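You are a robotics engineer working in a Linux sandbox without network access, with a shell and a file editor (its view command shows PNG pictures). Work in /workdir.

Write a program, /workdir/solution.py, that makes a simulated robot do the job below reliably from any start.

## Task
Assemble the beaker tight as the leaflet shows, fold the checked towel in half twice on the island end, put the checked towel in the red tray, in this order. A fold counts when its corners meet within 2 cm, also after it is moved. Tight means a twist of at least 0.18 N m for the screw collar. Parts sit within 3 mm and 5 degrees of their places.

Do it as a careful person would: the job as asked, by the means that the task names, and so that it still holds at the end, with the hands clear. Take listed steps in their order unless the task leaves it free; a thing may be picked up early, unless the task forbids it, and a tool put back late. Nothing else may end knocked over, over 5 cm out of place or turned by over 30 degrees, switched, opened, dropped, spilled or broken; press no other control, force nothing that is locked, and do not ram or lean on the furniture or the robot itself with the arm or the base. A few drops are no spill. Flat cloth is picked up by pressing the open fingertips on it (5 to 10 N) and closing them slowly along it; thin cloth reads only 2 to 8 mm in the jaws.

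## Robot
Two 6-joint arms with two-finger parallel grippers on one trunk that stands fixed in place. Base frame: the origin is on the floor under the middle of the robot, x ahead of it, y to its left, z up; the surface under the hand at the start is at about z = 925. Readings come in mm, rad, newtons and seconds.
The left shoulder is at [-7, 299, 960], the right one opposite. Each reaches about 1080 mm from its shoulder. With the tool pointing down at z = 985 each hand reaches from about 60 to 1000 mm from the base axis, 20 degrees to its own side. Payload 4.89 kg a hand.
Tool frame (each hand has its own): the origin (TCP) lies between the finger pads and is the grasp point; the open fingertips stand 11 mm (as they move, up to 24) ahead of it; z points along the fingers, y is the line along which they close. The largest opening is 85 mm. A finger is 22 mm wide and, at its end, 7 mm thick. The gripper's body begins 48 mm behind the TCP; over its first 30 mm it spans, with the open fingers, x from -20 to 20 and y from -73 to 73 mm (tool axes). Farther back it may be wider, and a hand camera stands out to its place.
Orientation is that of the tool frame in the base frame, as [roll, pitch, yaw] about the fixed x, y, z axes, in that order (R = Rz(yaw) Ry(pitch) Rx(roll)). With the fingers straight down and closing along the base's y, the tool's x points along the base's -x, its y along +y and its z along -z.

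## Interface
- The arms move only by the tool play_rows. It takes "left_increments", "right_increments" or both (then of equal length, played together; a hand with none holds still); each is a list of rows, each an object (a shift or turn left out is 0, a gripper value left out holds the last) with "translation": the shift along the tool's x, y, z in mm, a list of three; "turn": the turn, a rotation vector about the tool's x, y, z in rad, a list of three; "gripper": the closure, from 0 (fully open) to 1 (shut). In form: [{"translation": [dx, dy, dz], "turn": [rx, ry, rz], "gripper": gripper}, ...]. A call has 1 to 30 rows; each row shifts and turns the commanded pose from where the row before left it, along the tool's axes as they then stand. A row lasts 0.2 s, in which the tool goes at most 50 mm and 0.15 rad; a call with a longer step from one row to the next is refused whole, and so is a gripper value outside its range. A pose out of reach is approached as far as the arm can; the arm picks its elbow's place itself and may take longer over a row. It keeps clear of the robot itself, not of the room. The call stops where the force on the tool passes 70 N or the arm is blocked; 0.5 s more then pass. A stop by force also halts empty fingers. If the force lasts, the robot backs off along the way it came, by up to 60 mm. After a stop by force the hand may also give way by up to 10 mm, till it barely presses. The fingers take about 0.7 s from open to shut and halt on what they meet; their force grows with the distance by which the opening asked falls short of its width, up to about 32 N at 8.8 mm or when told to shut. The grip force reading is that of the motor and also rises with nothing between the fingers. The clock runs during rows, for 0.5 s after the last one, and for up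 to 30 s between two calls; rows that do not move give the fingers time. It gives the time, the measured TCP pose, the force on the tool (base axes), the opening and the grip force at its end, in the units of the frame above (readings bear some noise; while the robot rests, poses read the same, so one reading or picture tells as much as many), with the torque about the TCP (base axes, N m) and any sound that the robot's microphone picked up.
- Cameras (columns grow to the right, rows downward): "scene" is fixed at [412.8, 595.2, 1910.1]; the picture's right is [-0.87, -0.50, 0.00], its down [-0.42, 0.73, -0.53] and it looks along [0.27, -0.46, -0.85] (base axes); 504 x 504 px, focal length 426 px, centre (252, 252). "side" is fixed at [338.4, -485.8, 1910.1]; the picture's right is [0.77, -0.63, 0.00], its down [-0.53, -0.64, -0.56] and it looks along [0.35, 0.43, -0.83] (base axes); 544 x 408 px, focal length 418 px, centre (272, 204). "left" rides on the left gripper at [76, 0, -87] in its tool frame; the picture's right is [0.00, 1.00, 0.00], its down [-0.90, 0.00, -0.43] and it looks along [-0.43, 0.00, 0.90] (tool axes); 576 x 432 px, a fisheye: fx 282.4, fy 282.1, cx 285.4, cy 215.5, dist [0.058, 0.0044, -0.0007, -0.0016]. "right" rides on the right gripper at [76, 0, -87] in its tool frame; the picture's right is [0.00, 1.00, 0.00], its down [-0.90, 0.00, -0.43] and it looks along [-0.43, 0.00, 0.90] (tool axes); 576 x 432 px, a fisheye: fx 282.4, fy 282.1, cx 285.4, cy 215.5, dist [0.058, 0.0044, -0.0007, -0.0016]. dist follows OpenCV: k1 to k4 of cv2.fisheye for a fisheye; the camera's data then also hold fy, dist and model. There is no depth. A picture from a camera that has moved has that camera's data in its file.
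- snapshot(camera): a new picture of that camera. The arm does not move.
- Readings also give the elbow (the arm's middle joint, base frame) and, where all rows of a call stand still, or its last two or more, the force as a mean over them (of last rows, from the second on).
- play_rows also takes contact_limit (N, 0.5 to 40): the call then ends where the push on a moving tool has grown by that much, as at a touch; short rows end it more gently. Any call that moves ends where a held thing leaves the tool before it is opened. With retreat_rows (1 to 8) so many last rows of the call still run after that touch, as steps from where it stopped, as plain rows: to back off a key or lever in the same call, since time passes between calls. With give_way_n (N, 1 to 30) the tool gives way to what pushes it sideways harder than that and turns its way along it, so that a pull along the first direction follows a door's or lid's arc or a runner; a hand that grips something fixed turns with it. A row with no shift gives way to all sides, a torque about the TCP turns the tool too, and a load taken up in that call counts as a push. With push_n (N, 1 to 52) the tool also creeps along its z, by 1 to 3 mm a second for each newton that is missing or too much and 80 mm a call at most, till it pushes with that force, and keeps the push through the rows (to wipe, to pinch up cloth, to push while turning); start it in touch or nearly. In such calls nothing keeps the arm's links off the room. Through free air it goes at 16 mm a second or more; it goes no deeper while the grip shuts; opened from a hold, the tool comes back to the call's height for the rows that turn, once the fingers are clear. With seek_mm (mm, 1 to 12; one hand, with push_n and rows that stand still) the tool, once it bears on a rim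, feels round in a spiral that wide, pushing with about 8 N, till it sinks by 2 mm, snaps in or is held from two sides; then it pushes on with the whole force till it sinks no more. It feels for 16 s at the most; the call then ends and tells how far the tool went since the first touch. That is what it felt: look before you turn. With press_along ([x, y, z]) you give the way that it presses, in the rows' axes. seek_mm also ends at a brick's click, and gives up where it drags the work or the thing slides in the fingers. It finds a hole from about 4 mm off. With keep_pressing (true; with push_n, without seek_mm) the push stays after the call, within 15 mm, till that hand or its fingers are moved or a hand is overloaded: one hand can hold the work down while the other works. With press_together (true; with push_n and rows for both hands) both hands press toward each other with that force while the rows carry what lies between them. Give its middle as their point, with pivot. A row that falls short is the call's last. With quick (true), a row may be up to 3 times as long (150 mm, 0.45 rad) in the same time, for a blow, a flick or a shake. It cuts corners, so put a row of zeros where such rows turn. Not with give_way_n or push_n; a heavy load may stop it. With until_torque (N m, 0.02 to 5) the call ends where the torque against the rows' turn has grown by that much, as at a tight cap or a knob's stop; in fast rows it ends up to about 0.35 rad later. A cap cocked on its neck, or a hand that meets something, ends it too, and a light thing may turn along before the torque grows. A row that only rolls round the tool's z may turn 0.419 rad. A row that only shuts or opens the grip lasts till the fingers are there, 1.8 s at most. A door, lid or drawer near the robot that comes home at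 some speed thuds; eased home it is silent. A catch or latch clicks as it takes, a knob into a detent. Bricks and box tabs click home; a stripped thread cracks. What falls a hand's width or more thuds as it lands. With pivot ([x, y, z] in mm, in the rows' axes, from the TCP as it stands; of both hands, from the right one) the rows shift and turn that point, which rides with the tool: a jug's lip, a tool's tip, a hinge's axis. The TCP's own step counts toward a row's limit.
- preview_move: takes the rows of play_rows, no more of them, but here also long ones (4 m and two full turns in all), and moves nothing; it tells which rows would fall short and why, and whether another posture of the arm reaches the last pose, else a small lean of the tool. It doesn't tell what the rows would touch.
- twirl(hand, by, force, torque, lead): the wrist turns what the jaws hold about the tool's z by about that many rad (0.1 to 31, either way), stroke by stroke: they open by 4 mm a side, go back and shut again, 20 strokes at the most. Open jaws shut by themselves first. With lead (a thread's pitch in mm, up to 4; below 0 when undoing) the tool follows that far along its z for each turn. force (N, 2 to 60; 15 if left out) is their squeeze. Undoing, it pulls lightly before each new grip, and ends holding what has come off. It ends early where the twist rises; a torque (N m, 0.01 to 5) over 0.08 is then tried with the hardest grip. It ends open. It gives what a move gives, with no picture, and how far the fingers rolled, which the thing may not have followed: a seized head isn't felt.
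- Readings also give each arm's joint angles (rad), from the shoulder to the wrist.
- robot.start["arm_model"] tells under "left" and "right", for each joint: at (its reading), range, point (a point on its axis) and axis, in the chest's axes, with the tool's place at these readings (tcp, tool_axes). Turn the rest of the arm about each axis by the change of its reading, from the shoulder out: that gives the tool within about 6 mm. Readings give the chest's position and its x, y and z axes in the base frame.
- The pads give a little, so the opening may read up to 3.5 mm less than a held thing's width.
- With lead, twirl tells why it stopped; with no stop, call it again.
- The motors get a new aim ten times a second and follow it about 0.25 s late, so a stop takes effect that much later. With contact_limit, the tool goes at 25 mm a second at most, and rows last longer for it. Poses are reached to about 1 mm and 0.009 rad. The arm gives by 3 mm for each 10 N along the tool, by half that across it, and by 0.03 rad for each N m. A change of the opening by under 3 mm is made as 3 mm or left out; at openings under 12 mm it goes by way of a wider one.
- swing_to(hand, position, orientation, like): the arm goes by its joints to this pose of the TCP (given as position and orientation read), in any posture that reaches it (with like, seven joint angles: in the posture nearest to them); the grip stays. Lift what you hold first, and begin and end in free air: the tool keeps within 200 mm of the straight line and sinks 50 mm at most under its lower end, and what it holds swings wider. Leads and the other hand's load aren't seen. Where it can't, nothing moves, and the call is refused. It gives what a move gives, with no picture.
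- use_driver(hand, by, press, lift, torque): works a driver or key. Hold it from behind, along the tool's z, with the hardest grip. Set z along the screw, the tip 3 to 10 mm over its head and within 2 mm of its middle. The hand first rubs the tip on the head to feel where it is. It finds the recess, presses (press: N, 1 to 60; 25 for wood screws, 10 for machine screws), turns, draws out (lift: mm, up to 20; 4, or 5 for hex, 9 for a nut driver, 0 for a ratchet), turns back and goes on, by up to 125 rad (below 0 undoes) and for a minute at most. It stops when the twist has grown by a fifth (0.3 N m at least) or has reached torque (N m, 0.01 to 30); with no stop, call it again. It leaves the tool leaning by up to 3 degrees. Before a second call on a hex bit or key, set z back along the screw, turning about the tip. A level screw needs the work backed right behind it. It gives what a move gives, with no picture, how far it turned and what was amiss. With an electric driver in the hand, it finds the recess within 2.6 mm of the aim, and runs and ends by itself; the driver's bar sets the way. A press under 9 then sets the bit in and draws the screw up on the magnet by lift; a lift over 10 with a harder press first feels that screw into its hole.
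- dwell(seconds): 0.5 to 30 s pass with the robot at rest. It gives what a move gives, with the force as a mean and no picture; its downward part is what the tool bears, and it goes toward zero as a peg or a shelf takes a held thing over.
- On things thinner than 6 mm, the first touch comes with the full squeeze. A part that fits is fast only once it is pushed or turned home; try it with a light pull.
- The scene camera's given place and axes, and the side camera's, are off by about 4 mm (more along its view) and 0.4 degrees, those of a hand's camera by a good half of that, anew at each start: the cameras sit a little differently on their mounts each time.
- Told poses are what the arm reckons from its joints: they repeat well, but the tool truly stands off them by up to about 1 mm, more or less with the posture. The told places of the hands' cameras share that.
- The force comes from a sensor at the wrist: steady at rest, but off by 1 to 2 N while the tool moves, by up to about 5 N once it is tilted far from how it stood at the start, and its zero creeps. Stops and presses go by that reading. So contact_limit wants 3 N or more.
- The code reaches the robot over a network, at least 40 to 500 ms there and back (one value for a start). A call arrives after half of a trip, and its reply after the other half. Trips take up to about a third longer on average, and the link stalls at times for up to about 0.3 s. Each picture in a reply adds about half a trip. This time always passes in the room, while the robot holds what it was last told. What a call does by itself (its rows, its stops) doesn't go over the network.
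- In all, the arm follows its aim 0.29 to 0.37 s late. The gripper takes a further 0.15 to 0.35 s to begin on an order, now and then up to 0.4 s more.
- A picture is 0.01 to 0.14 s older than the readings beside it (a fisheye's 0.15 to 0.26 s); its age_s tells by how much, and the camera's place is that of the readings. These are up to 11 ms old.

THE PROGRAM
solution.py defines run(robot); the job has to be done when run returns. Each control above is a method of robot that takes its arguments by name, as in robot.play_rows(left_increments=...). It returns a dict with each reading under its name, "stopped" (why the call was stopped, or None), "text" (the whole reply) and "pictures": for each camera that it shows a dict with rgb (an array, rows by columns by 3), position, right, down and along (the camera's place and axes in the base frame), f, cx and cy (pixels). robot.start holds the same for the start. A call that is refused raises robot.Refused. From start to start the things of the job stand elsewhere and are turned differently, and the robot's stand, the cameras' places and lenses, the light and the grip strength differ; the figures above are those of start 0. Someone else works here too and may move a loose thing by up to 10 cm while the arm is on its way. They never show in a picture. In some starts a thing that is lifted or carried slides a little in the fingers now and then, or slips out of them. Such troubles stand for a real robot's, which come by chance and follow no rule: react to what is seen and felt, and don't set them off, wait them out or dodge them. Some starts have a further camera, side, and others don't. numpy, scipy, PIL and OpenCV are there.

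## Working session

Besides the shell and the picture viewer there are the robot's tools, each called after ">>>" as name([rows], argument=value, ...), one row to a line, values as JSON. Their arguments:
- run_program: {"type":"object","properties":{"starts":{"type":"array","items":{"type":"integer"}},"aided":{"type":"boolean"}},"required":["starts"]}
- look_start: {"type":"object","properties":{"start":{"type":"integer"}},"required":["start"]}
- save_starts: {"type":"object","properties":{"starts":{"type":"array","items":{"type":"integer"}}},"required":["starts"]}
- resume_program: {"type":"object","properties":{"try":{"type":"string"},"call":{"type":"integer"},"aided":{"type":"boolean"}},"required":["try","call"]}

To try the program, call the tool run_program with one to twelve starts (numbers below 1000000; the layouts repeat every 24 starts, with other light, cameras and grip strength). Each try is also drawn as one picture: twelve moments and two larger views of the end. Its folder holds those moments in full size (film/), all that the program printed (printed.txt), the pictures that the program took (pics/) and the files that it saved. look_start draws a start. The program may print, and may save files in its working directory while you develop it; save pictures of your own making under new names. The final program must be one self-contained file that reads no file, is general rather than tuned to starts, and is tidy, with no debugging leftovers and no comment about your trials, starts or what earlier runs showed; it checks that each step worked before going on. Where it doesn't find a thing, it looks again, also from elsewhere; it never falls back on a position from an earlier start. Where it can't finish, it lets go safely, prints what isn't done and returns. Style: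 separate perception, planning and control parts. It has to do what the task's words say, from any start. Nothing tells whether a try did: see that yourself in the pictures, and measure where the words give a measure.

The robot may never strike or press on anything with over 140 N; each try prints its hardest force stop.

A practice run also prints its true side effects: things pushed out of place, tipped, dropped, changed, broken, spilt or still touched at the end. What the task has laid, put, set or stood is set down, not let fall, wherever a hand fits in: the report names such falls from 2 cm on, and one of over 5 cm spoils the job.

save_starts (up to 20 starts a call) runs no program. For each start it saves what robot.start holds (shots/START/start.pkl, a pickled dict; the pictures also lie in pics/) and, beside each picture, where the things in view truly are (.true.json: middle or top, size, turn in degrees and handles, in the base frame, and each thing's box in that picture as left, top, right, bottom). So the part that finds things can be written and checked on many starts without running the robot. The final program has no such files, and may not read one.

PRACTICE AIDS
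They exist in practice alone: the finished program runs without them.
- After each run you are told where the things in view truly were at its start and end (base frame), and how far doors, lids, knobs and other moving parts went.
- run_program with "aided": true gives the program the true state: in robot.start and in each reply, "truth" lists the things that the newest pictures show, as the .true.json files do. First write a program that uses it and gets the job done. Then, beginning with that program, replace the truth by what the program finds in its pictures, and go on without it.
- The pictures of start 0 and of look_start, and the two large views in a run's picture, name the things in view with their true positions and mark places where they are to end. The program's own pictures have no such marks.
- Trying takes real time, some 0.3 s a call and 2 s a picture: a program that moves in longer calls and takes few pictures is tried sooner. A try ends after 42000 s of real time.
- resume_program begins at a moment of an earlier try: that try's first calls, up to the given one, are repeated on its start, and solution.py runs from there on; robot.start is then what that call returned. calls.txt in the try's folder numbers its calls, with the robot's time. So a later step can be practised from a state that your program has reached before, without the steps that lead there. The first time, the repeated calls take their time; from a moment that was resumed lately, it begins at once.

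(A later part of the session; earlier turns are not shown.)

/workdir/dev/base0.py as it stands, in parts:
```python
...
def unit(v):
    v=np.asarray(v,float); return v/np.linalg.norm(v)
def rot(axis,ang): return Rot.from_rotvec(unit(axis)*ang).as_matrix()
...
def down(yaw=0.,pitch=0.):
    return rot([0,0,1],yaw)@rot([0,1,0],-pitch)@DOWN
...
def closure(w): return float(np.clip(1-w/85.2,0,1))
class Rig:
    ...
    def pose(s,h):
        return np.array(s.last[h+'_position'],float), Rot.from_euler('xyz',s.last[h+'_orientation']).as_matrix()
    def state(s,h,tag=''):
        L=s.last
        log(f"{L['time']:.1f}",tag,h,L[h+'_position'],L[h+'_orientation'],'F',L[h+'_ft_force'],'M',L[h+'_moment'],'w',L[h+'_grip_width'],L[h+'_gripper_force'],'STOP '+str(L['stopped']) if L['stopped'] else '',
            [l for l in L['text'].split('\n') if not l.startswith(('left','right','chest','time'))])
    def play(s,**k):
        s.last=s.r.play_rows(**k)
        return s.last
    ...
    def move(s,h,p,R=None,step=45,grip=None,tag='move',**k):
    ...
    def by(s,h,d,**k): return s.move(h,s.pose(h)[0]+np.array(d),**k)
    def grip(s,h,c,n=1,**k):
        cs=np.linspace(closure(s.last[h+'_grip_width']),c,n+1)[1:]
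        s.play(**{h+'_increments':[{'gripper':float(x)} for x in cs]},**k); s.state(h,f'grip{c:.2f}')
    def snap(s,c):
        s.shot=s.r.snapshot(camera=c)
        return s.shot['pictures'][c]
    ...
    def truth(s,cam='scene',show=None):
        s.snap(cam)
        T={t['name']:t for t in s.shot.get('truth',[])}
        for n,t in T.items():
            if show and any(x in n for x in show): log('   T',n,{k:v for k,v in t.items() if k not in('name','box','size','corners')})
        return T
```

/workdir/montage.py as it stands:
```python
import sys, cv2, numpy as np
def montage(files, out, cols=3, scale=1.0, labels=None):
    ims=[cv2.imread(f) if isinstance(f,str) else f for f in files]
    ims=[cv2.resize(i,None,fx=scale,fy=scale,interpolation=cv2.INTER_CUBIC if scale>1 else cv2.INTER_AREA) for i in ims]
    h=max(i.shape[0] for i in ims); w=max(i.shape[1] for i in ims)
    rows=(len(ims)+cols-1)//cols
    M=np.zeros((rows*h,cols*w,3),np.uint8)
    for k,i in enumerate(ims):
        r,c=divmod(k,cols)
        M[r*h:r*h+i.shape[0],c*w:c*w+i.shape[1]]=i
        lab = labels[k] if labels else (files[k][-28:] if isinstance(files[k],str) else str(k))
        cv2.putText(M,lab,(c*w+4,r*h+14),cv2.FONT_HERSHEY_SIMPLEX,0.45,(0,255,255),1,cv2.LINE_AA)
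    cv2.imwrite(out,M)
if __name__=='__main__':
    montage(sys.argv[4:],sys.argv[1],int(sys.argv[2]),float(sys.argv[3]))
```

View /workdir/v/m1.png

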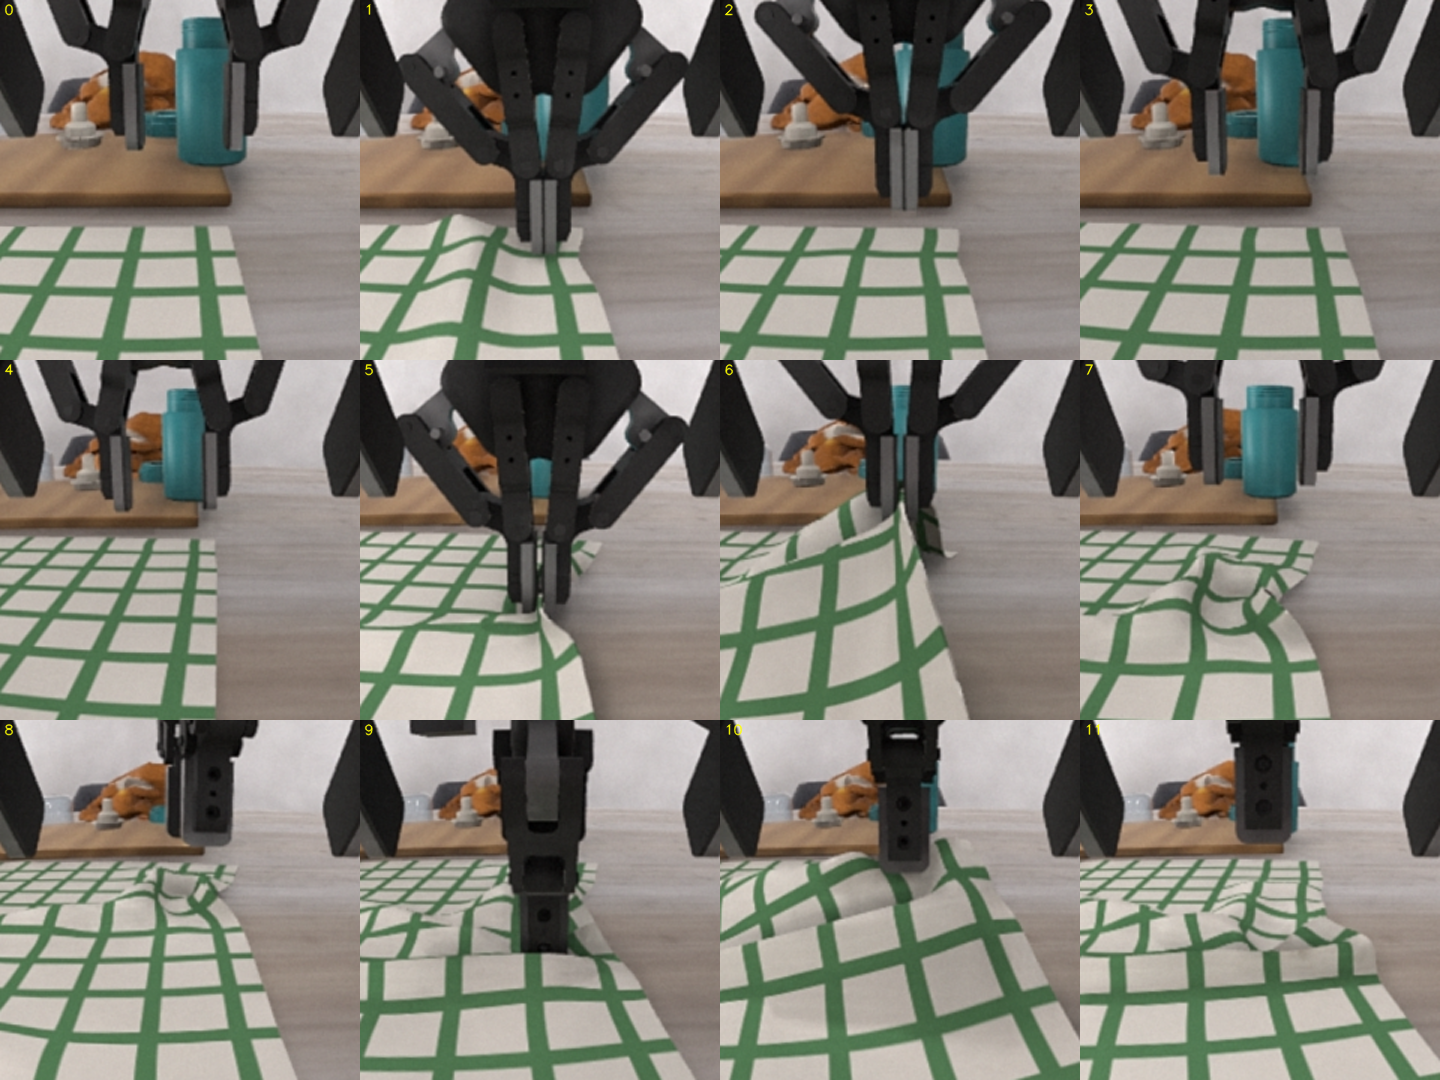

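```bash
cd /workdir
cat >> dev/base0.py <<'EOF'
    def path2(s,way,step=25,turn=0.12,tag='path',**k):
        """way: list of {hand:(p,R)}"""
        hs=list(way[0]); cur={h:s.pose(h) for h in hs}; rows={h:[] for h in hs}
        for w in way:
            n=1
            for h in hs:
                p1,R1=w[h]; p0,R0=cur[h]
                n=int(max(n,np.ceil(np.linalg.norm(p1-p0)/step),np.ceil(np.linalg.norm(Rot.from_matrix(R0.T@R1).as_rotvec())/turn)))
            for h in hs:
                p1,R1=w[h]; p0,R0=cur[h]; rv=Rot.from_matrix(R0.T@R1).as_rotvec(); R=R0
                for i in range(n):
                    rows[h].append({'translation':(R.T@(p1-p0)/n).tolist(),'turn':(rv/n).tolist()}); R=R@Rot.from_rotvec(rv/n).as_matrix()
                cur[h]=(np.array(p1,float),R1)
        for i in range(0,len(rows[hs[0]]),30):
            s.play(**{h+'_increments':rows[h][i:i+30] for h in hs},**k)
            if s.last['stopped']: break
        for h in hs: s.state(h,tag)
    def grip2(s,hs,w):
        s.play(**{h+'_increments':[{'gripper':closure(w)}] for h in hs})
    def pinch(s,hs,w,n=8,push=7,shift=None):
        rows={h+'_increments':[{}]*3+[{'gripper':float(c),'translation':(s.pose(h)[1].T@np.array(shift[h])/n).tolist() if shift else [0,0,0]} for c in np.linspace(closure(w),1,n+1)[1:]]+[{}]*2 for h in hs}
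        s.play(**rows,push_n=push)
        for h in hs: s.state(h,'pinch')
    def corners(s,cam='scene'):
        t=s.truth(cam,['towel'])['checked towel']; return np.array(t['own_corners'])
def variant(robot,n):
    import os
    f='/tmp/variant_counter'
    k=int(open(f).read()) if os.path.exists(f) else 0
    open(f,'w').write(str(k+1)); return k%n
EOF
cat dev/base0.py > solution.py; cat >> solution.py <<'EOF'
def run(robot):
    import os
    g=Rig(robot); H=('left','right')
    V=[(36,10),(50,15),(50,30),(30,0)]
    k=variant(robot,len(V)); w,d=V[k]; print(os.getcwd(),'variant',V[k])
    C=g.corners()
    ny=sorted(sorted(C.tolist())[:2],key=lambda c:-c[1]); fy=sorted(sorted(C.tolist())[2:],key=lambda c:-c[1])
    N=dict(zip(H,np.array(ny))); F=dict(zip(H,np.array(fy)))
    ey=unit(N['left']-N['right']); ex=np.cross(ey,[0,0,1]); a=np.arctan2(ex[1],ex[0])
    sg={'left':1,'right':-1}; R={h:down(a-sg[h]*np.pi/2) for h in H}
    R['right']=down(a-np.pi/2)
    P={h:N[h]+ex*d-sg[h]*ey*20 for h in H}
    def at(dx,z,dy=0): return {h:(np.r_[(P[h]+ex*dx+sg[h]*ey*dy)[:2],z],R[h]) for h in H}
    g.grip2(H,w)
    g.path2([at(0,1130),at(0,975)],step=45); g.path2([at(0,953)],step=10)
    g.pinch(H,w); g.snap('left'); g.snap('right'); g.corners()
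    g.path2([at(0,980,3)],step=8); g.snap('left'); g.snap('right'); g.corners()
    g.path2([at(-40,980,4)],step=10); C=g.corners()
    g.path2([at(-40+40,1040,4),at(-40+140,1085,4),at(-40+230,1020,4)],step=15); g.corners(); g.snap('left'); g.snap('right')
    g.path2([at(-40+290-d,960,4)],step=10); g.corners(); g.snap('left'); g.snap('right')
    g.grip2(H,25); g.path2([at(-40+290-d,1040,4)],step=10); C=g.corners(); g.snap('left'); g.snap('right')
    print([round(g.last[h+'_grip_width'],1) for h in H])
EOF
rm -f /tmp/variant_counter
```

```text
(no output)
```

>>> run_program(starts=[0,0,0,0], aided=true)

```text
start 0: the program ran to its end; ended at 30 s after 27 calls; force stops 0; side effects: none; picture: runs/011_start0/film.png
truly, at the start (base frame, mm): beaker cup middle [552.0, -256.0, 990.0], turned 13.0 degrees; handle ring middle [827.0, -219.0, 958.0], turned -179.0 degrees; spout middle [670.0, -317.0, 957.0], turned 119.0 degrees; screw collar middle [589.0, -374.0, 948.0], turned -77.0 degrees; spout cover middle [766.0, -387.0, 959.0], turned -73.0 degrees; checked towel middle [700.0, 63.0, 926.0], its own corners [[551.0, 267.0, 926.0], [550.0, -144.0, 926.0], [850.0, -144.0, 926.0], [848.0, 267.0, 926.0]], 100% lying open; island end top [640.0, -62.0, 925.0], turned -90.0 degrees; tray top [630.0, 393.0, 929.0], turned -87.0 degrees
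truly, at the end (base frame, mm): beaker cup middle [552.0, -256.0, 990.0], turned 13.0 degrees; handle ring middle [827.0, -219.0, 958.0], turned -179.0 degrees; spout middle [670.0, -317.0, 957.0], turned 119.0 degrees; screw collar middle [589.0, -374.0, 948.0], turned -77.0 degrees; spout cover middle [766.0, -387.0, 959.0], turned -73.0 degrees; checked towel middle [692.0, 62.0, 926.0], its own corners [[545.0, 268.0, 926.0], [543.0, -143.0, 926.0], [839.0, -150.0, 926.0], [840.0, 270.0, 926.0]], 100% lying open; island end top [640.0, -62.0, 925.0], turned -90.0 degrees; tray top [630.0, 393.0, 929.0], turned -87.0 degrees; beaker leaflet middle [996.0, 318.0, 1058.0], turned -90.0 degrees; drying board middle [700.0, -283.0, 957.0], turned -90.0 degrees; red tray middle [630.0, 393.0, 942.0], turned -87.0 degrees; bamboo plant middle [1164.0, -131.0, 1199.0], turned 90.0 degrees; orange t-shirt middle [661.0, -539.0, 955.0], its own corners (two of the hem, then the upper outer ends) [[629.0, -550.0, 934.0], [655.0, -557.0, 926.0], [719.0, -625.0, 926.0], [634.0, -439.0, 927.0]], the middle of its top edge [705.0, -522.0, 927.0], 21% lying open
/workdir/runs/011_start0 variant (36, 10)
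[24.9, 24.9]
```

```bash
cd /workdir && r=runs/011_start0; grep -E "pinch|STOP|  T " $r/log.txt | cut -c1-260 | sed "s/'centre': //; s/'foot_top_z': //" | head -12; python3 - <<'EOF'
import cv2,glob
from montage import montage
fs=sorted(glob.glob('runs/011_start0/pics/*_left.png'))[1:3]+sorted(glob.glob('runs/011_start0/pics/*_right.png'))[1:3]
ims=[cv2.imread(f)[170:370,186:386] for f in fs]
montage(ims,'v/m1.png',4,1.8)
EOF
```

```text
   T checked towel {[700.0, 63.0, 926.0], 'top_z': 939.0, 'own_corners': [[551.0, 267.0, 926.0], [550.0, -144.0, 926.0], [850.0, -144.0, 926.0], [848.0, 267.0, 926.0]], 'lies_open': 1.0}
12.9 pinch left [561.3, 246.8, 950.2] [3.141, 0.007, 1.568] F [0.3, 0.1, 6.6] M [-0.01, 0.03, 0.0] w 0.0 25.8  []
12.9 pinch right [560.6, -124.2, 950.8] [3.139, 0.0, 1.569] F [1.2, 1.1, 6.4] M [0.01, -0.05, 0.02] w 0.0 25.3  []
   T checked towel {[692.0, 62.0, 926.0], 'top_z': 932.0, 'own_corners': [[550.0, 265.0, 925.0], [547.0, -143.0, 926.0], [839.0, -150.0, 926.0], [840.0, 270.0, 926.0]], 'lies_open': 1.0}
14.7 path left [560.3, 248.9, 968.0] [-3.136, 0.0, 1.567] F [0.1, -0.3, -0.1] M [0.05, 0.0, -0.02] w 0.0 25.8 STOP stopped in row 3 (left hand): the held thing left the tool; the commanded pose is now the measured one ['stopped in row 3 (left hand): the held t
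14.7 path right [560.0, -125.6, 967.4] [3.14, 0.001, 1.569] F [-0.1, -0.7, 0.2] M [0.1, -0.03, 0.01] w 0.0 25.6 STOP stopped in row 3 (left hand): the held thing left the tool; the commanded pose is now the measured one ['stopped in row 3 (left hand): the held
   T checked towel {[692.0, 62.0, 926.0], 'top_z': 932.0, 'own_corners': [[545.0, 268.0, 926.0], [543.0, -143.0, 926.0], [839.0, -150.0, 926.0], [840.0, 270.0, 926.0]], 'lies_open': 1.0}
   T checked towel {[692.0, 62.0, 926.0], 'top_z': 932.0, 'own_corners': [[545.0, 268.0, 926.0], [543.0, -143.0, 926.0], [839.0, -150.0, 926.0], [840.0, 270.0, 926.0]], 'lies_open': 1.0}
   T checked towel {[692.0, 62.0, 926.0], 'top_z': 932.0, 'own_corners': [[545.0, 268.0, 926.0], [543.0, -143.0, 926.0], [839.0, -150.0, 926.0], [840.0, 270.0, 926.0]], 'lies_open': 1.0}
   T checked towel {[692.0, 62.0, 926.0], 'top_z': 932.0, 'own_corners': [[545.0, 268.0, 926.0], [543.0, -143.0, 926.0], [839.0, -150.0, 926.0], [840.0, 270.0, 926.0]], 'lies_open': 1.0}
   T checked towel {[692.0, 62.0, 926.0], 'top_z': 932.0, 'own_corners': [[545.0, 268.0, 926.0], [543.0, -143.0, 926.0], [839.0, -150.0, 926.0], [840.0, 270.0, 926.0]], 'lies_open': 1.0}
```

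View /workdir/v/m1.png

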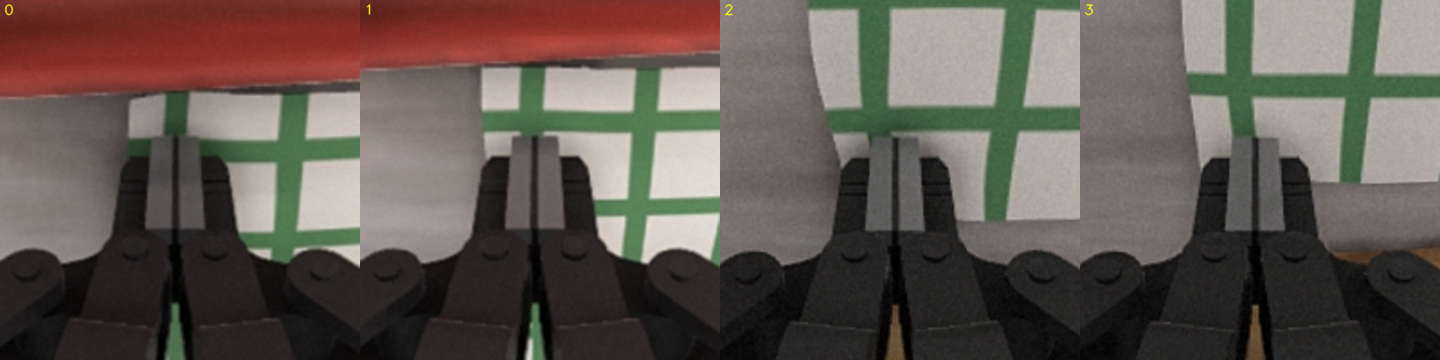

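```bash
cd /workdir && python3 - <<'EOF'
s=open('dev/base0.py').read()
i=s.index('def variant')
s=s[:i]+'''def variant():
    import os,re
    return int(re.search(r'start(\\d+)',os.getcwd()).group(1))//24
def tip(w): return float(np.interp(w,[0,15,36,58,72,85],[24,24,23,20,16.5,11]))
'''
open('dev/base0.py','w').write(s)
EOF
cat dev/base0.py > solution.py; cat >> solution.py <<'EOF'
def run(robot):
    g=Rig(robot)
    # opening, outer pad face inside edge, lean deg (outer finger lower), force, rows
    V=[[(55,8,0,8,12),(70,8,0,8,14),(55,-3,3,8,12),(40,-3,3,8,10),(30,-3,4,8,8),(45,8,0,10,20),(45,-3,1.5,10,10),(55,-10,5,8,12)],
       [(55,-3,3,8,12),(40,-3,3,8,10),(55,8,0,8,12),(70,8,0,8,14),(45,-3,1.5,10,10),(55,-10,5,8,12),(30,-3,4,8,8),(45,8,0,10,20)]][variant()]
    g.move('left',[450,400,1150],down()); g.move('right',[450,-400,1200],down())
    for k,(w,e,lean,f,n) in enumerate(V):
        C=g.corners()
        i,j,t=[(0,1,20),(1,0,20),(3,2,20),(2,3,20),(0,1,205),(3,2,205),(0,3,150),(1,2,150)][k]
        along=unit((C[j]-C[i])*[1,1,0]); E=C[i]+along*t
        inw=np.cross(along,[0,0,1]); inw*=np.sign(inw@(C.mean(0)-E))
        h='left' if E[1]>100 else 'right'
        a=np.arctan2(inw[1],inw[0])+np.pi/2; a=(a+np.pi/2+0.3)%np.pi-np.pi/2-0.3
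        R=rot(np.cross([0,0,-1],inw),np.radians(lean))@down(a)
        c=E+inw*(e+w/2); c[2]=925+2+np.sin(np.radians(lean))*w/2
        p=c-R[:,2]*tip(w)
        g.move(h,p+[-20,0,130],R,grip=closure(w)); g.move(h,p+[0,0,25]); g.move(h,p+[0,0,3],step=10)
        g.pinch([h],w,n,f); w1=g.last[h+'_grip_width']; g.snap(h)
        g.by(h,[0,0,35],step=8); st=g.last['stopped']; g.snap(h)
        print(k,V[k],h,'w',w1,g.last[h+'_grip_width'],'LOST' if st else 'held')
        g.move(h,[*g.pose(h)[0][:2],954],step=10)
        g.play(**{h+'_increments':[{}]*2+[{'gripper':float(x)} for x in np.linspace(1,closure(w),8)]},push_n=3)
        g.by(h,[0,0,40],step=10); g.snap(h)
        g.move(h,[450,400 if h=='left' else -300,1200],down())
    g.corners()
EOF
```

```text
(no output)
```

>>> run_program(starts=[0,24], aided=true)

```text
start 0: the program ran to its end; ended at 225 s after 107 calls; force stops 0; side effects: none; picture: runs/012_start0/film.png
truly, at the start (base frame, mm): beaker cup middle [552.0, -256.0, 990.0], turned 13.0 degrees; handle ring middle [827.0, -219.0, 958.0], turned -179.0 degrees; spout middle [670.0, -317.0, 957.0], turned 119.0 degrees; screw collar middle [589.0, -374.0, 948.0], turned -77.0 degrees; spout cover middle [766.0, -387.0, 959.0], turned -73.0 degrees; checked towel middle [700.0, 63.0, 926.0], its own corners [[551.0, 267.0, 926.0], [550.0, -144.0, 926.0], [850.0, -144.0, 926.0], [848.0, 267.0, 926.0]], 100% lying open; island end top [640.0, -62.0, 925.0], turned -90.0 degrees; tray top [630.0, 393.0, 929.0], turned -87.0 degrees
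truly, at the end (base frame, mm): beaker cup middle [552.0, -256.0, 990.0], turned 13.0 degrees; handle ring middle [827.0, -219.0, 958.0], turned -179.0 degrees; spout middle [670.0, -317.0, 957.0], turned 119.0 degrees; screw collar middle [589.0, -374.0, 948.0], turned -77.0 degrees; spout cover middle [766.0, -387.0, 959.0], turned -73.0 degrees; checked towel middle [676.0, 48.0, 928.0], its own corners [[569.0, 262.0, 926.0], [524.0, -137.0, 926.0], [797.0, -172.0, 926.0], [825.0, 244.0, 926.0]], 91% lying open; island end top [640.0, -62.0, 925.0], turned -90.0 degrees; tray top [630.0, 393.0, 929.0], turned -87.0 degrees; red tray middle [630.0, 393.0, 942.0], turned -87.0 degrees; drying board middle [700.0, -283.0, 957.0], turned -90.0 degrees; orange t-shirt middle [661.0, -539.0, 955.0], its own corners (two of the hem, then the upper outer ends) [[629.0, -550.0, 934.0], [655.0, -557.0, 926.0], [719.0, -625.0, 926.0], [634.0, -439.0, 927.0]], the middle of its top edge [705.0, -522.0, 927.0], 21% lying open
0 (55, 8, 0, 8, 12) left w 3.3 2.7 held
1 (70, 8, 0, 8, 14) right w 3.3 3.3 held
2 (55, -3, 3, 8, 12) left w 5.1 2.4 held
3 (40, -3, 3, 8, 10) right w 2.7 2.7 held
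4 (30, -3, 4, 8, 8) right w 2.1 2.1 held
5 (45, 8, 0, 10, 20) right w 2.4 2.4 held
6 (45, -3, 1.5, 10, 10) left w 3.3 2.4 held
7 (55, -10, 5, 8, 12) right w 2.7 2.7 held

start 24: the program ran to its end; ended at 221 s after 107 calls; force stops 0; side effects: none; picture: runs/012_start24/film.png
truly, at the start (base frame, mm): beaker cup middle [552.0, -256.0, 990.0], turned 13.0 degrees; handle ring middle [827.0, -219.0, 958.0], turned -179.0 degrees; spout middle [670.0, -317.0, 957.0], turned 119.0 degrees; screw collar middle [589.0, -374.0, 948.0], turned -77.0 degrees; spout cover middle [766.0, -387.0, 959.0], turned -73.0 degrees; checked towel middle [700.0, 63.0, 926.0], its own corners [[551.0, 268.0, 926.0], [550.0, -144.0, 926.0], [850.0, -144.0, 926.0], [848.0, 267.0, 926.0]], 100% lying open; island end top [640.0, -62.0, 925.0], turned -90.0 degrees; tray top [630.0, 393.0, 929.0], turned -87.0 degrees; red tray middle [630.0, 393.0, 942.0], turned -87.0 degrees
truly, at the end (base frame, mm): beaker cup middle [552.0, -256.0, 990.0], turned 13.0 degrees; handle ring middle [827.0, -219.0, 958.0], turned -179.0 degrees; spout middle [670.0, -317.0, 957.0], turned 119.0 degrees; screw collar middle [589.0, -374.0, 948.0], turned -77.0 degrees; spout cover middle [766.0, -387.0, 959.0], turned -73.0 degrees; checked towel middle [698.0, 37.0, 927.0], its own corners [[553.0, 246.0, 926.0], [554.0, -169.0, 926.0], [821.0, -172.0, 926.0], [850.0, 239.0, 926.0]], 98% lying open; island end top [640.0, -62.0, 925.0], turned -90.0 degrees; tray top [630.0, 393.0, 929.0], turned -87.0 degrees; red tray middle [630.0, 393.0, 942.0], turned -87.0 degrees; drying board middle [700.0, -283.0, 957.0], turned -90.0 degrees; orange t-shirt middle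 [661.0, -539.0, 955.0], its own corners (two of the hem, then the upper outer ends) [[629.0, -550.0, 934.0], [655.0, -557.0, 926.0], [719.0, -625.0, 926.0], [634.0, -439.0, 927.0]], the middle of its top edge [705.0, -522.0, 927.0], 21% lying open
truly, parts that move: island second drawer slides from 0 (shut) to 428 (open) mm: 0 at the start, 0 to 0 on the way, 0 at the end
0 (55, -3, 3, 8, 12) left w 4.5 2.9 held
1 (40, -3, 3, 8, 10) right w 2.9 2.9 held
2 (55, 8, 0, 8, 12) left w 3.2 2.9 held
3 (70, 8, 0, 8, 14) right w 2.9 2.9 held
4 (45, -3, 1.5, 10, 10) right w 3.5 2.9 held
5 (55, -10, 5, 8, 12) right w 0.0 0.0 held
6 (30, -3, 4, 8, 8) left w 0.0 0.0 LOST
7 (45, 8, 0, 10, 20) right w 2.9 2.9 held
```

```bash
cd /workdir && python3 - <<'EOF'
import cv2,glob
from montage import montage
fs=[f for f in sorted(glob.glob('runs/012_start0/pics/*.png')) if ('left' in f or 'right' in f) and '000_' not in f]
ims=[cv2.imread(f)[160:360,186:386] for f in fs]
ims=ims[0::3]+ims[1::3]+ims[2::3]
montage(ims,'v/m1.png',8,1.0)
EOF
```

```text
(no output)
```

View /workdir/v/m1.png

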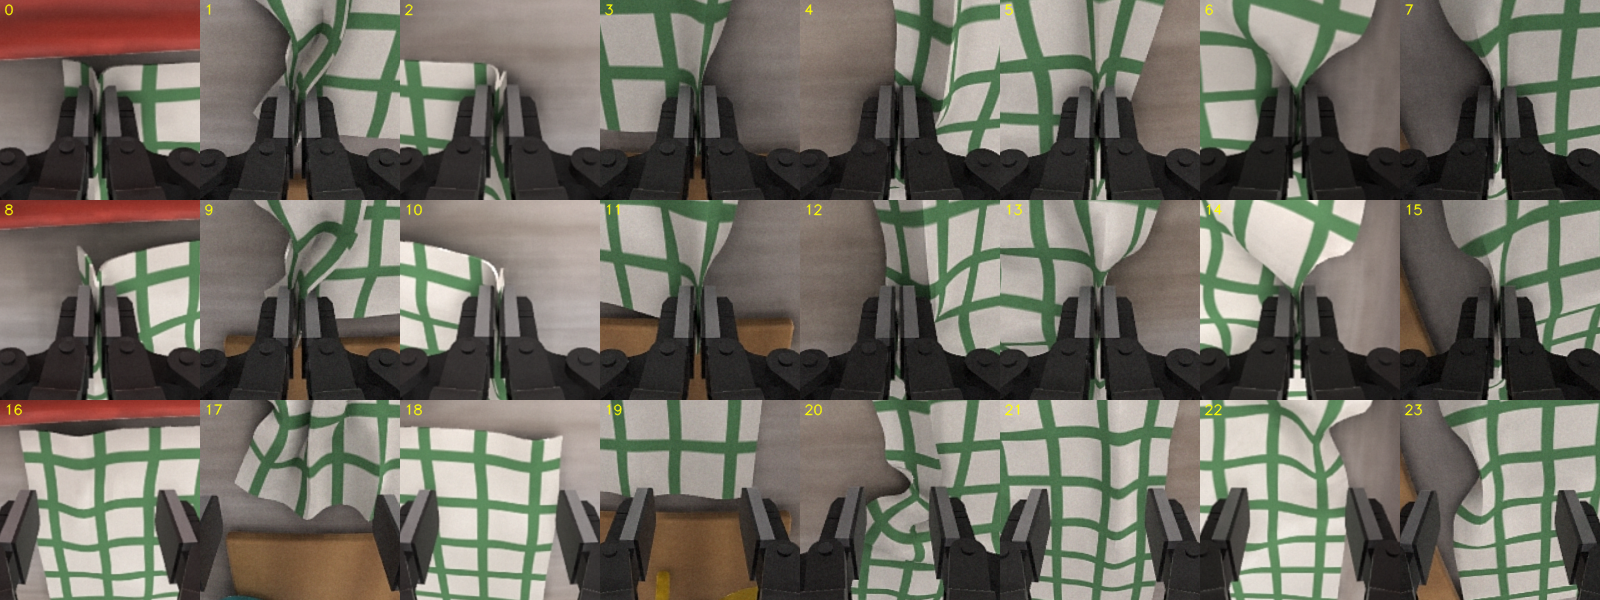

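```bash
cd /workdir
cat dev/base0.py > solution.py; cat >> solution.py <<'EOF'
def run(robot):
    g=Rig(robot); H=('left','right')
    k=variant(); w,e,lean=44,-3,3
    C=g.corners()
    ny=sorted(sorted(C.tolist())[:2],key=lambda c:-c[1])
    N=dict(zip(H,np.array(ny)))
    ey=unit(N['left']-N['right']); ex=np.cross(ey,[0,0,1]); a=np.arctan2(ex[1],ex[0])
    sg={'left':1,'right':-1}
    P={h:N[h]+ex*(e+w/2)-sg[h]*ey*18 for h in H}
    def at(dx,z,dy=0,lean=0):
        o={}
        for h in H:
            R=rot(ey,np.radians(lean))@down(a-sg[h]*np.pi/2)
            o[h]=(np.r_[(P[h]+ex*dx+sg[h]*ey*dy)[:2],925+z]-R[:,2]*24,R)
        return o
    g.grip2(H,w)
    g.path2([at(0,180,0,-lean),at(0,25,0,-lean)],step=45); g.path2([at(0,5,0,-lean)],step=10)
    g.pinch(H,w,10,8); g.corners()
    g.path2([at(-10,25,3)],step=8); 
    D=-80
    g.path2([at(D,20,4)],step=10); C=g.corners()
    far=np.mean([c@ex for c in sorted(C.tolist())[2:]])-P['left']@ex
    L=far-D; print('L',L)
    endlean=[0,0,25][k]
    x1=far-42
    g.path2([at(D+10,50,4),at(D+60,95,4),at(D+L/2,L/2-15,4,endlean/2),at(x1-60,70,4,endlean)],step=12); g.corners(); g.snap('left'); g.snap('side')
    g.path2([at(x1-15,25,4,endlean),at(x1,8,4,endlean)],step=8); g.corners(); g.snap('left'); g.snap('side')
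    g.grip2(H,30); g.corners(); g.snap('left')
    if k>=1: g.path2([at(x1+50,8,4,endlean)],step=8); x1+=50
    g.path2([at(x1,110,4)],step=15); C=g.corners(); g.snap('left'); g.snap('right')
    print(C[0]-C[3],C[1]-C[2])
    g.path2([{'left':(np.array([400,420,1200.]),down()),'right':(np.array([400,-420,1200.]),down())}],step=45); g.snap('scene')
EOF
```

```text
(no output)
```

>>> run_program(starts=[0,24,48], aided=true)

```text
start 0: the program ran to its end; ended at 36 s after 26 calls; force stops 0; side effects: none; picture: runs/013_start0/film.png
truly, at the start (base frame, mm): beaker cup middle [552.0, -256.0, 990.0], turned 13.0 degrees; handle ring middle [827.0, -219.0, 958.0], turned -179.0 degrees; spout middle [670.0, -317.0, 957.0], turned 119.0 degrees; screw collar middle [589.0, -374.0, 948.0], turned -77.0 degrees; spout cover middle [766.0, -387.0, 959.0], turned -73.0 degrees; checked towel middle [700.0, 63.0, 926.0], its own corners [[551.0, 267.0, 926.0], [550.0, -144.0, 926.0], [850.0, -144.0, 926.0], [848.0, 267.0, 926.0]], 100% lying open; island end top [640.0, -62.0, 925.0], turned -90.0 degrees; tray top [630.0, 393.0, 929.0], turned -87.0 degrees
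truly, at the end (base frame, mm): beaker cup middle [552.0, -256.0, 990.0], turned 13.0 degrees; handle ring middle [827.0, -219.0, 958.0], turned -179.0 degrees; spout middle [670.0, -317.0, 957.0], turned 119.0 degrees; screw collar middle [589.0, -374.0, 948.0], turned -77.0 degrees; spout cover middle [766.0, -387.0, 959.0], turned -73.0 degrees; checked towel middle [671.0, 62.0, 927.0], its own corners [[686.0, 268.0, 931.0], [685.0, -143.0, 931.0], [744.0, -149.0, 926.0], [747.0, 268.0, 926.0]], 50% lying open; island end top [640.0, -62.0, 925.0], turned -90.0 degrees; tray top [630.0, 393.0, 929.0], turned -87.0 degrees; red tray middle [630.0, 393.0, 942.0], turned -87.0 degrees; orange t-shirt middle [661.0, -539.0, 955.0], its own corners (two of the hem, then the upper outer ends) [[629.0, -550.0, 934.0], [655.0, -557.0, 926.0], [719.0, -625.0, 926.0], [634.0, -439.0, 927.0]], the middle of its top edge [705.0, -522.0, 927.0], 21% lying open; drying board middle [700.0, -283.0, 957.0], turned -90.0 degrees
L 258.00671613824056
[-61.   0.   5.] [-59.   6.   5.]

start 24: the program ran to its end; ended at 41 s after 27 calls; force stops 0; side effects: none; picture: runs/013_start24/film.png
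truly, at the start (base frame, mm): beaker cup middle [552.0, -256.0, 990.0], turned 13.0 degrees; handle ring middle [827.0, -219.0, 958.0], turned -179.0 degrees; spout middle [670.0, -317.0, 957.0], turned 119.0 degrees; screw collar middle [589.0, -374.0, 948.0], turned -77.0 degrees; spout cover middle [766.0, -387.0, 959.0], turned -73.0 degrees; checked towel middle [700.0, 63.0, 926.0], its own corners [[551.0, 268.0, 926.0], [550.0, -144.0, 926.0], [850.0, -144.0, 926.0], [848.0, 267.0, 926.0]], 100% lying open; island end top [640.0, -62.0, 925.0], turned -90.0 degrees; tray top [630.0, 393.0, 929.0], turned -87.0 degrees; red tray middle [630.0, 393.0, 942.0], turned -87.0 degrees
truly, at the end (base frame, mm): beaker cup middle [552.0, -256.0, 990.0], turned 13.0 degrees; handle ring middle [827.0, -219.0, 958.0], turned -179.0 degrees; spout middle [670.0, -317.0, 957.0], turned 119.0 degrees; screw collar middle [589.0, -374.0, 948.0], turned -77.0 degrees; spout cover middle [766.0, -387.0, 959.0], turned -73.0 degrees; checked towel middle [678.0, 62.0, 927.0], its own corners [[749.0, 268.0, 928.0], [744.0, -144.0, 935.0], [751.0, -148.0, 926.0], [750.0, 269.0, 926.0]], 53% lying open; island end top [640.0, -62.0, 925.0], turned -90.0 degrees; tray top [630.0, 393.0, 929.0], turned -87.0 degrees; red tray middle [630.0, 393.0, 942.0], turned -87.0 degrees; orange t-shirt middle [661.0, -539.0, 955.0], its own corners (two of the hem, then the upper outer ends) [[629.0, -550.0, 934.0], [655.0, -557.0, 926.0], [719.0, -625.0, 926.0], [634.0, -439.0, 927.0]], the middle of its top edge [705.0, -522.0, 927.0], 21% lying open; drying board middle [700.0, -283.0, 957.0], turned -90.0 degrees
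truly, parts that move: island second drawer slides from 0 (shut) to 428 (open) mm: 0 at the start, 0 to 0 on the way, 0 at the end
L 261.0030516461345
[-1. -1.  2.] [-7.  4.  9.]

start 48: the program ran to its end; ended at 42 s after 27 calls; force stops 0; side effects: none; picture: runs/013_start48/film.png
truly, at the start (base frame, mm): beaker cup middle [552.0, -256.0, 990.0], turned 13.0 degrees; handle ring middle [827.0, -219.0, 958.0], turned -179.0 degrees; spout middle [670.0, -317.0, 957.0], turned 119.0 degrees; screw collar middle [589.0, -374.0, 948.0], turned -77.0 degrees; spout cover middle [766.0, -387.0, 959.0], turned -73.0 degrees; checked towel middle [700.0, 63.0, 926.0], its own corners [[551.0, 268.0, 926.0], [550.0, -144.0, 926.0], [850.0, -144.0, 926.0], [848.0, 267.0, 926.0]], 100% lying open; island end top [640.0, -62.0, 925.0], turned -90.0 degrees; tray top [630.0, 393.0, 929.0], turned -87.0 degrees
truly, at the end (base frame, mm): beaker cup middle [552.0, -256.0, 990.0], turned 13.0 degrees; handle ring middle [827.0, -219.0, 958.0], turned -179.0 degrees; spout middle [670.0, -317.0, 957.0], turned 119.0 degrees; screw collar middle [589.0, -374.0, 948.0], turned -77.0 degrees; spout cover middle [766.0, -387.0, 959.0], turned -73.0 degrees; checked towel middle [727.0, 59.0, 927.0], its own corners [[799.0, 265.0, 928.0], [792.0, -147.0, 935.0], [798.0, -151.0, 926.0], [804.0, 265.0, 926.0]], 54% lying open; island end top [640.0, -62.0, 925.0], turned -90.0 degrees; tray top [630.0, 393.0, 929.0], turned -87.0 degrees; red tray middle [630.0, 393.0, 942.0], turned -87.0 degrees; orange t-shirt middle [661.0, -539.0, 955.0], its own corners (two of the hem, then the upper outer ends) [[629.0, -550.0, 934.0], [655.0,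 -557.0, 926.0], [719.0, -625.0, 926.0], [634.0, -439.0, 927.0]], the middle of its top edge [705.0, -522.0, 927.0], 21% lying open; drying board middle [700.0, -283.0, 957.0], turned -90.0 degrees
truly, parts that move: island second drawer slides from 0 (shut) to 428 (open) mm: 0 at the start, 0 to 0 on the way, 0 at the end
L 259.0091254806241
[-5.  0.  2.] [-6.  4.  9.]
```

```bash
cd /workdir && for s in 24 48; do grep -E "pinch|STOP|  T " runs/013_start$s/log.txt | cut -c1-220 | sed "s/'centre': //; s/'foot_top_z': //; s/\.0//g; s/'own_corners'//; s/checked towel//"; echo; done; python3 - <<'EOF'
import cv2,glob
from montage import montage
ims=[]
for s in (0,24,48):
    fs=sorted(glob.glob(f'runs/013_start{s}/pics/*_left.png'))[1:]
    ims+=[cv2.imread(f)[140:370,171:401] for f in fs[1:]]
    ims+=[cv2.imread(sorted(glob.glob(f'runs/013_start{s}/pics/*_right.png'))[-1])[140:370,171:401]]
    ims+=[cv2.imread(sorted(glob.glob(f'runs/013_start{s}/pics/*_scene.png'))[-1])[150:380,140:370]]
montage(ims,'v/m1.png',5,1.3)
EOF
```

```text
   T  {[700, 63, 926], 'top_z': 939, : [[551, 268, 926], [550, -144, 926], [850, -144, 926], [848, 267, 926]], 'lies_open': 1}
18.3 pinch left [570.1, 249.3, 949.8] [379, 0, 1.574] F [0.9, -1.3, 9.1] M [-01, -0.13, -02] w 3.2 6  []
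18.3 pinch right [568.8, -125.8, 950.2] [-379, 005, -1.572] F [0.3, -1.4, 9.1] M [08, 0, 0] w 3.2 6.1  []
   T  {[687, 60, 926], 'top_z': 944, : [[571, 266, 926], [570, -140, 931], [833, -150, 926], [829, 269, 926]], 'lies_open': 0.95}
   T  {[605, 62, 930], 'top_z': 963, : [[490, 272, 946], [489, -146, 951], [750, -149, 926], [751, 270, 926]], 'lies_open': 0.9}
   T  {[654, 62, 944], 'top_z': 1013, : [[648, 270, 995], [648, -146, 1000], [750, -148, 926], [750, 269, 926]], 'lies_open': 0.59}
   T  {[675, 61, 928], 'top_z': 952, : [[709, 270, 934], [708, -147, 938], [751, -148, 926], [750, 269, 926]], 'lies_open': 0.53}
   T  {[677, 62, 928], 'top_z': 963, : [[704, 257, 963], [717, -134, 963], [751, -148, 926], [750, 269, 926]], 'lies_open': 0.53}
   T  {[678, 62, 927], 'top_z': 937, : [[749, 268, 928], [744, -144, 935], [751, -148, 926], [750, 269, 926]], 'lies_open': 0.53}

   T  {[700, 63, 926], 'top_z': 939, : [[551, 268, 926], [550, -144, 926], [850, -144, 926], [848, 267, 926]], 'lies_open': 1}
14.8 pinch left [569.7, 250.5, 950.2] [384, -002, 1.571] F [1.7, 1.2, 6.8] M [01, -04, 02] w 2.3 34.3  []
14.8 pinch right [569.4, -125.4, 950.1] [-381, 0, -1.574] F [1.3, 0.5, 8.5] M [-01, 02, -01] w 2.3 34.8  []
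   T  {[686, 62, 926], 'top_z': 945, : [[570, 267, 927], [570, -143, 926], [833, -147, 926], [828, 272, 926]], 'lies_open': 0.96}
   T  {[603, 60, 930], 'top_z': 964, : [[490, 270, 946], [488, -148, 945], [748, -151, 926], [749, 267, 926]], 'lies_open': 0.94}
   T  {[652, 60, 944], 'top_z': 1011, : [[646, 270, 996], [645, -147, 995], [748, -151, 926], [749, 267, 926]], 'lies_open': 0.6}
   T  {[673, 60, 928], 'top_z': 950, : [[707, 270, 934], [706, -149, 934], [748, -151, 926], [749, 267, 926]], 'lies_open': 0.54}
   T  {[678, 60, 928], 'top_z': 965, : [[713, 255, 965], [698, -131, 950], [751, -151, 926], [755, 266, 926]], 'lies_open': 0.54}
   T  {[727, 59, 927], 'top_z': 938, : [[799, 265, 928], [792, -147, 935], [798, -151, 926], [804, 265, 926]], 'lies_open': 0.54}
```

View /workdir/v/m1.png

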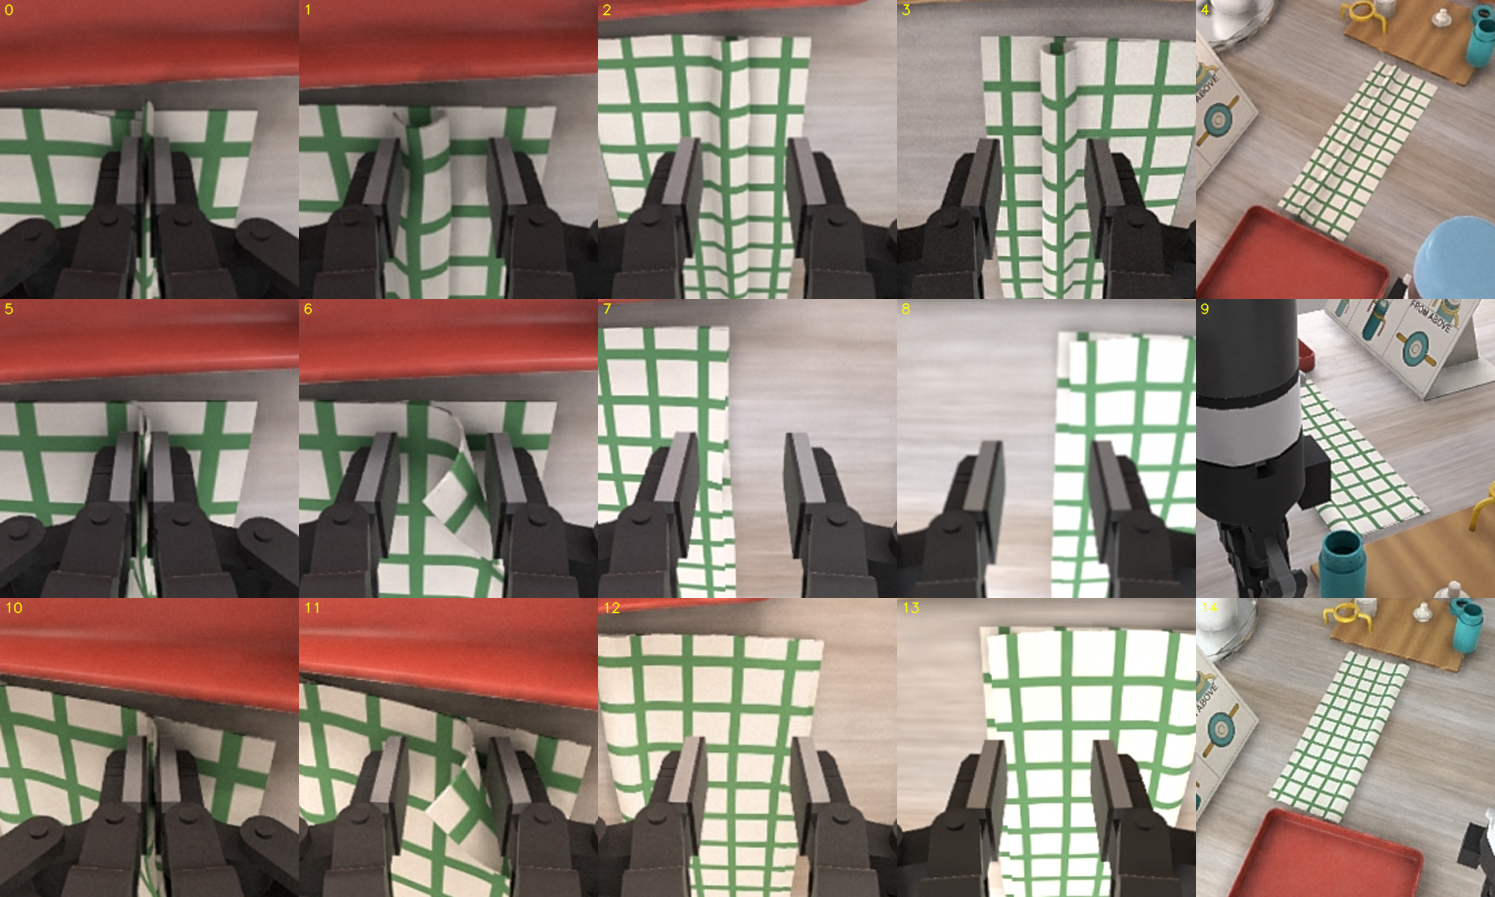

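```bash
cd /workdir && tail -2 runs/013_start24/calls.txt
cat dev/base0.py > solution.py; cat >> solution.py <<'EOF'
def run(robot):
    g=Rig(robot); h='right'; w,e,lean=46,-3,3
    C=g.corners()
    ey=unit((C[0]+C[3]-C[1]-C[2])*[1,1,0]); ex=np.cross(ey,[0,0,1]); a=np.arctan2(ex[1],ex[0])
    E=(C[1]+C[2])/2-ex*68
    P=E+ey*(e+w/2)
    def at(dy,z,lean=0):
        R=rot(-ex,np.radians(lean))@down(a)
        return {h:(np.r_[(P+ey*dy)[:2],925+z]-R[:,2]*24,R)}
    g.grip2([h],w)
    g.path2([at(0,200,-lean),at(0,30,-lean)],step=45); g.snap(h); g.path2([at(0,7,-lean)],step=10)
    g.pinch([h],w,10,8); g.grip(h,1); g.corners(); g.snap(h)
    g.path2([at(0,35)],step=8); g.corners(); g.snap(h)
    D=-50
    g.path2([at(D,35)],step=10); C=g.corners()
    far=(C[0]+C[3])@ey/2-P@ey
    L=far-D; print('L',L)
    x1=far-44
    g.path2([at(D+15,70),at(D+80,130),at(D+L/2,L/2-20),at(x1-80,95)],step=12); g.corners(); g.snap(h); g.snap('scene')
    g.path2([at(x1-15,32),at(x1,12)],step=8); g.corners(); g.snap(h)
    g.grip2([h],30); g.corners(); g.snap(h)
    g.path2([at(x1+50,12)],step=8); x1+=50
    g.path2([at(x1,130)],step=15); C=g.corners(); g.snap(h)
    print(C-C.mean(0))
    g.path2([{'right':(np.array([400,-420,1200.]),down())}],step=45); g.snap('scene')
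EOF
```

```text
26 41.0 s play_rows
27 41.1 s snapshot
```

>>> resume_program(try="runs/013_start24", call=26, aided=true)

```text
start 24: the program ran to its end; ended at 81 s after 31 calls; force stops 0; side effects: none; picture: runs/014_start24/film.png
truly, at the start (base frame, mm): beaker cup middle [552.0, -256.0, 990.0], turned 13.0 degrees; handle ring middle [827.0, -219.0, 958.0], turned -179.0 degrees; spout middle [670.0, -317.0, 957.0], turned 119.0 degrees; screw collar middle [589.0, -374.0, 948.0], turned -77.0 degrees; spout cover middle [766.0, -387.0, 959.0], turned -73.0 degrees; checked towel middle [700.0, 63.0, 926.0], its own corners [[551.0, 268.0, 926.0], [550.0, -144.0, 926.0], [850.0, -144.0, 926.0], [848.0, 267.0, 926.0]], 100% lying open; island end top [640.0, -62.0, 925.0], turned -90.0 degrees; tray top [630.0, 393.0, 929.0], turned -87.0 degrees; red tray middle [630.0, 393.0, 942.0], turned -87.0 degrees
truly, at the end (base frame, mm): beaker cup middle [552.0, -256.0, 990.0], turned 13.0 degrees; handle ring middle [827.0, -219.0, 958.0], turned -179.0 degrees; spout middle [670.0, -317.0, 957.0], turned 119.0 degrees; screw collar middle [589.0, -374.0, 948.0], turned -77.0 degrees; spout cover middle [766.0, -387.0, 959.0], turned -73.0 degrees; checked towel middle [678.0, 102.0, 929.0], its own corners [[747.0, 202.0, 928.0], [745.0, 203.0, 931.0], [750.0, 196.0, 938.0], [748.0, 204.0, 926.0]], 26% lying open; island end top [640.0, -62.0, 925.0], turned -90.0 degrees; tray top [630.0, 393.0, 929.0], turned -87.0 degrees; red tray middle [630.0, 393.0, 942.0], turned -87.0 degrees; orange t-shirt middle [661.0, -539.0, 955.0], its own corners (two of the hem, then the upper outer ends) [[629.0, -550.0, 934.0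], [655.0, -557.0, 926.0], [719.0, -625.0, 926.0], [634.0, -439.0, 927.0]], the middle of its top edge [705.0, -522.0, 927.0], 21% lying open; drying board middle [700.0, -283.0, 957.0], turned -90.0 degrees
truly, parts that move: island second drawer slides from 0 (shut) to 428 (open) mm: 0 at the start, 0 to 0 on the way, 0 at the end
L 378.99593744952716
[[-0.5   0.75 -2.75]
 [-2.5   1.75  0.25]
 [ 2.5  -5.25  7.25]
 [ 0.5   2.75 -4.75]]
```

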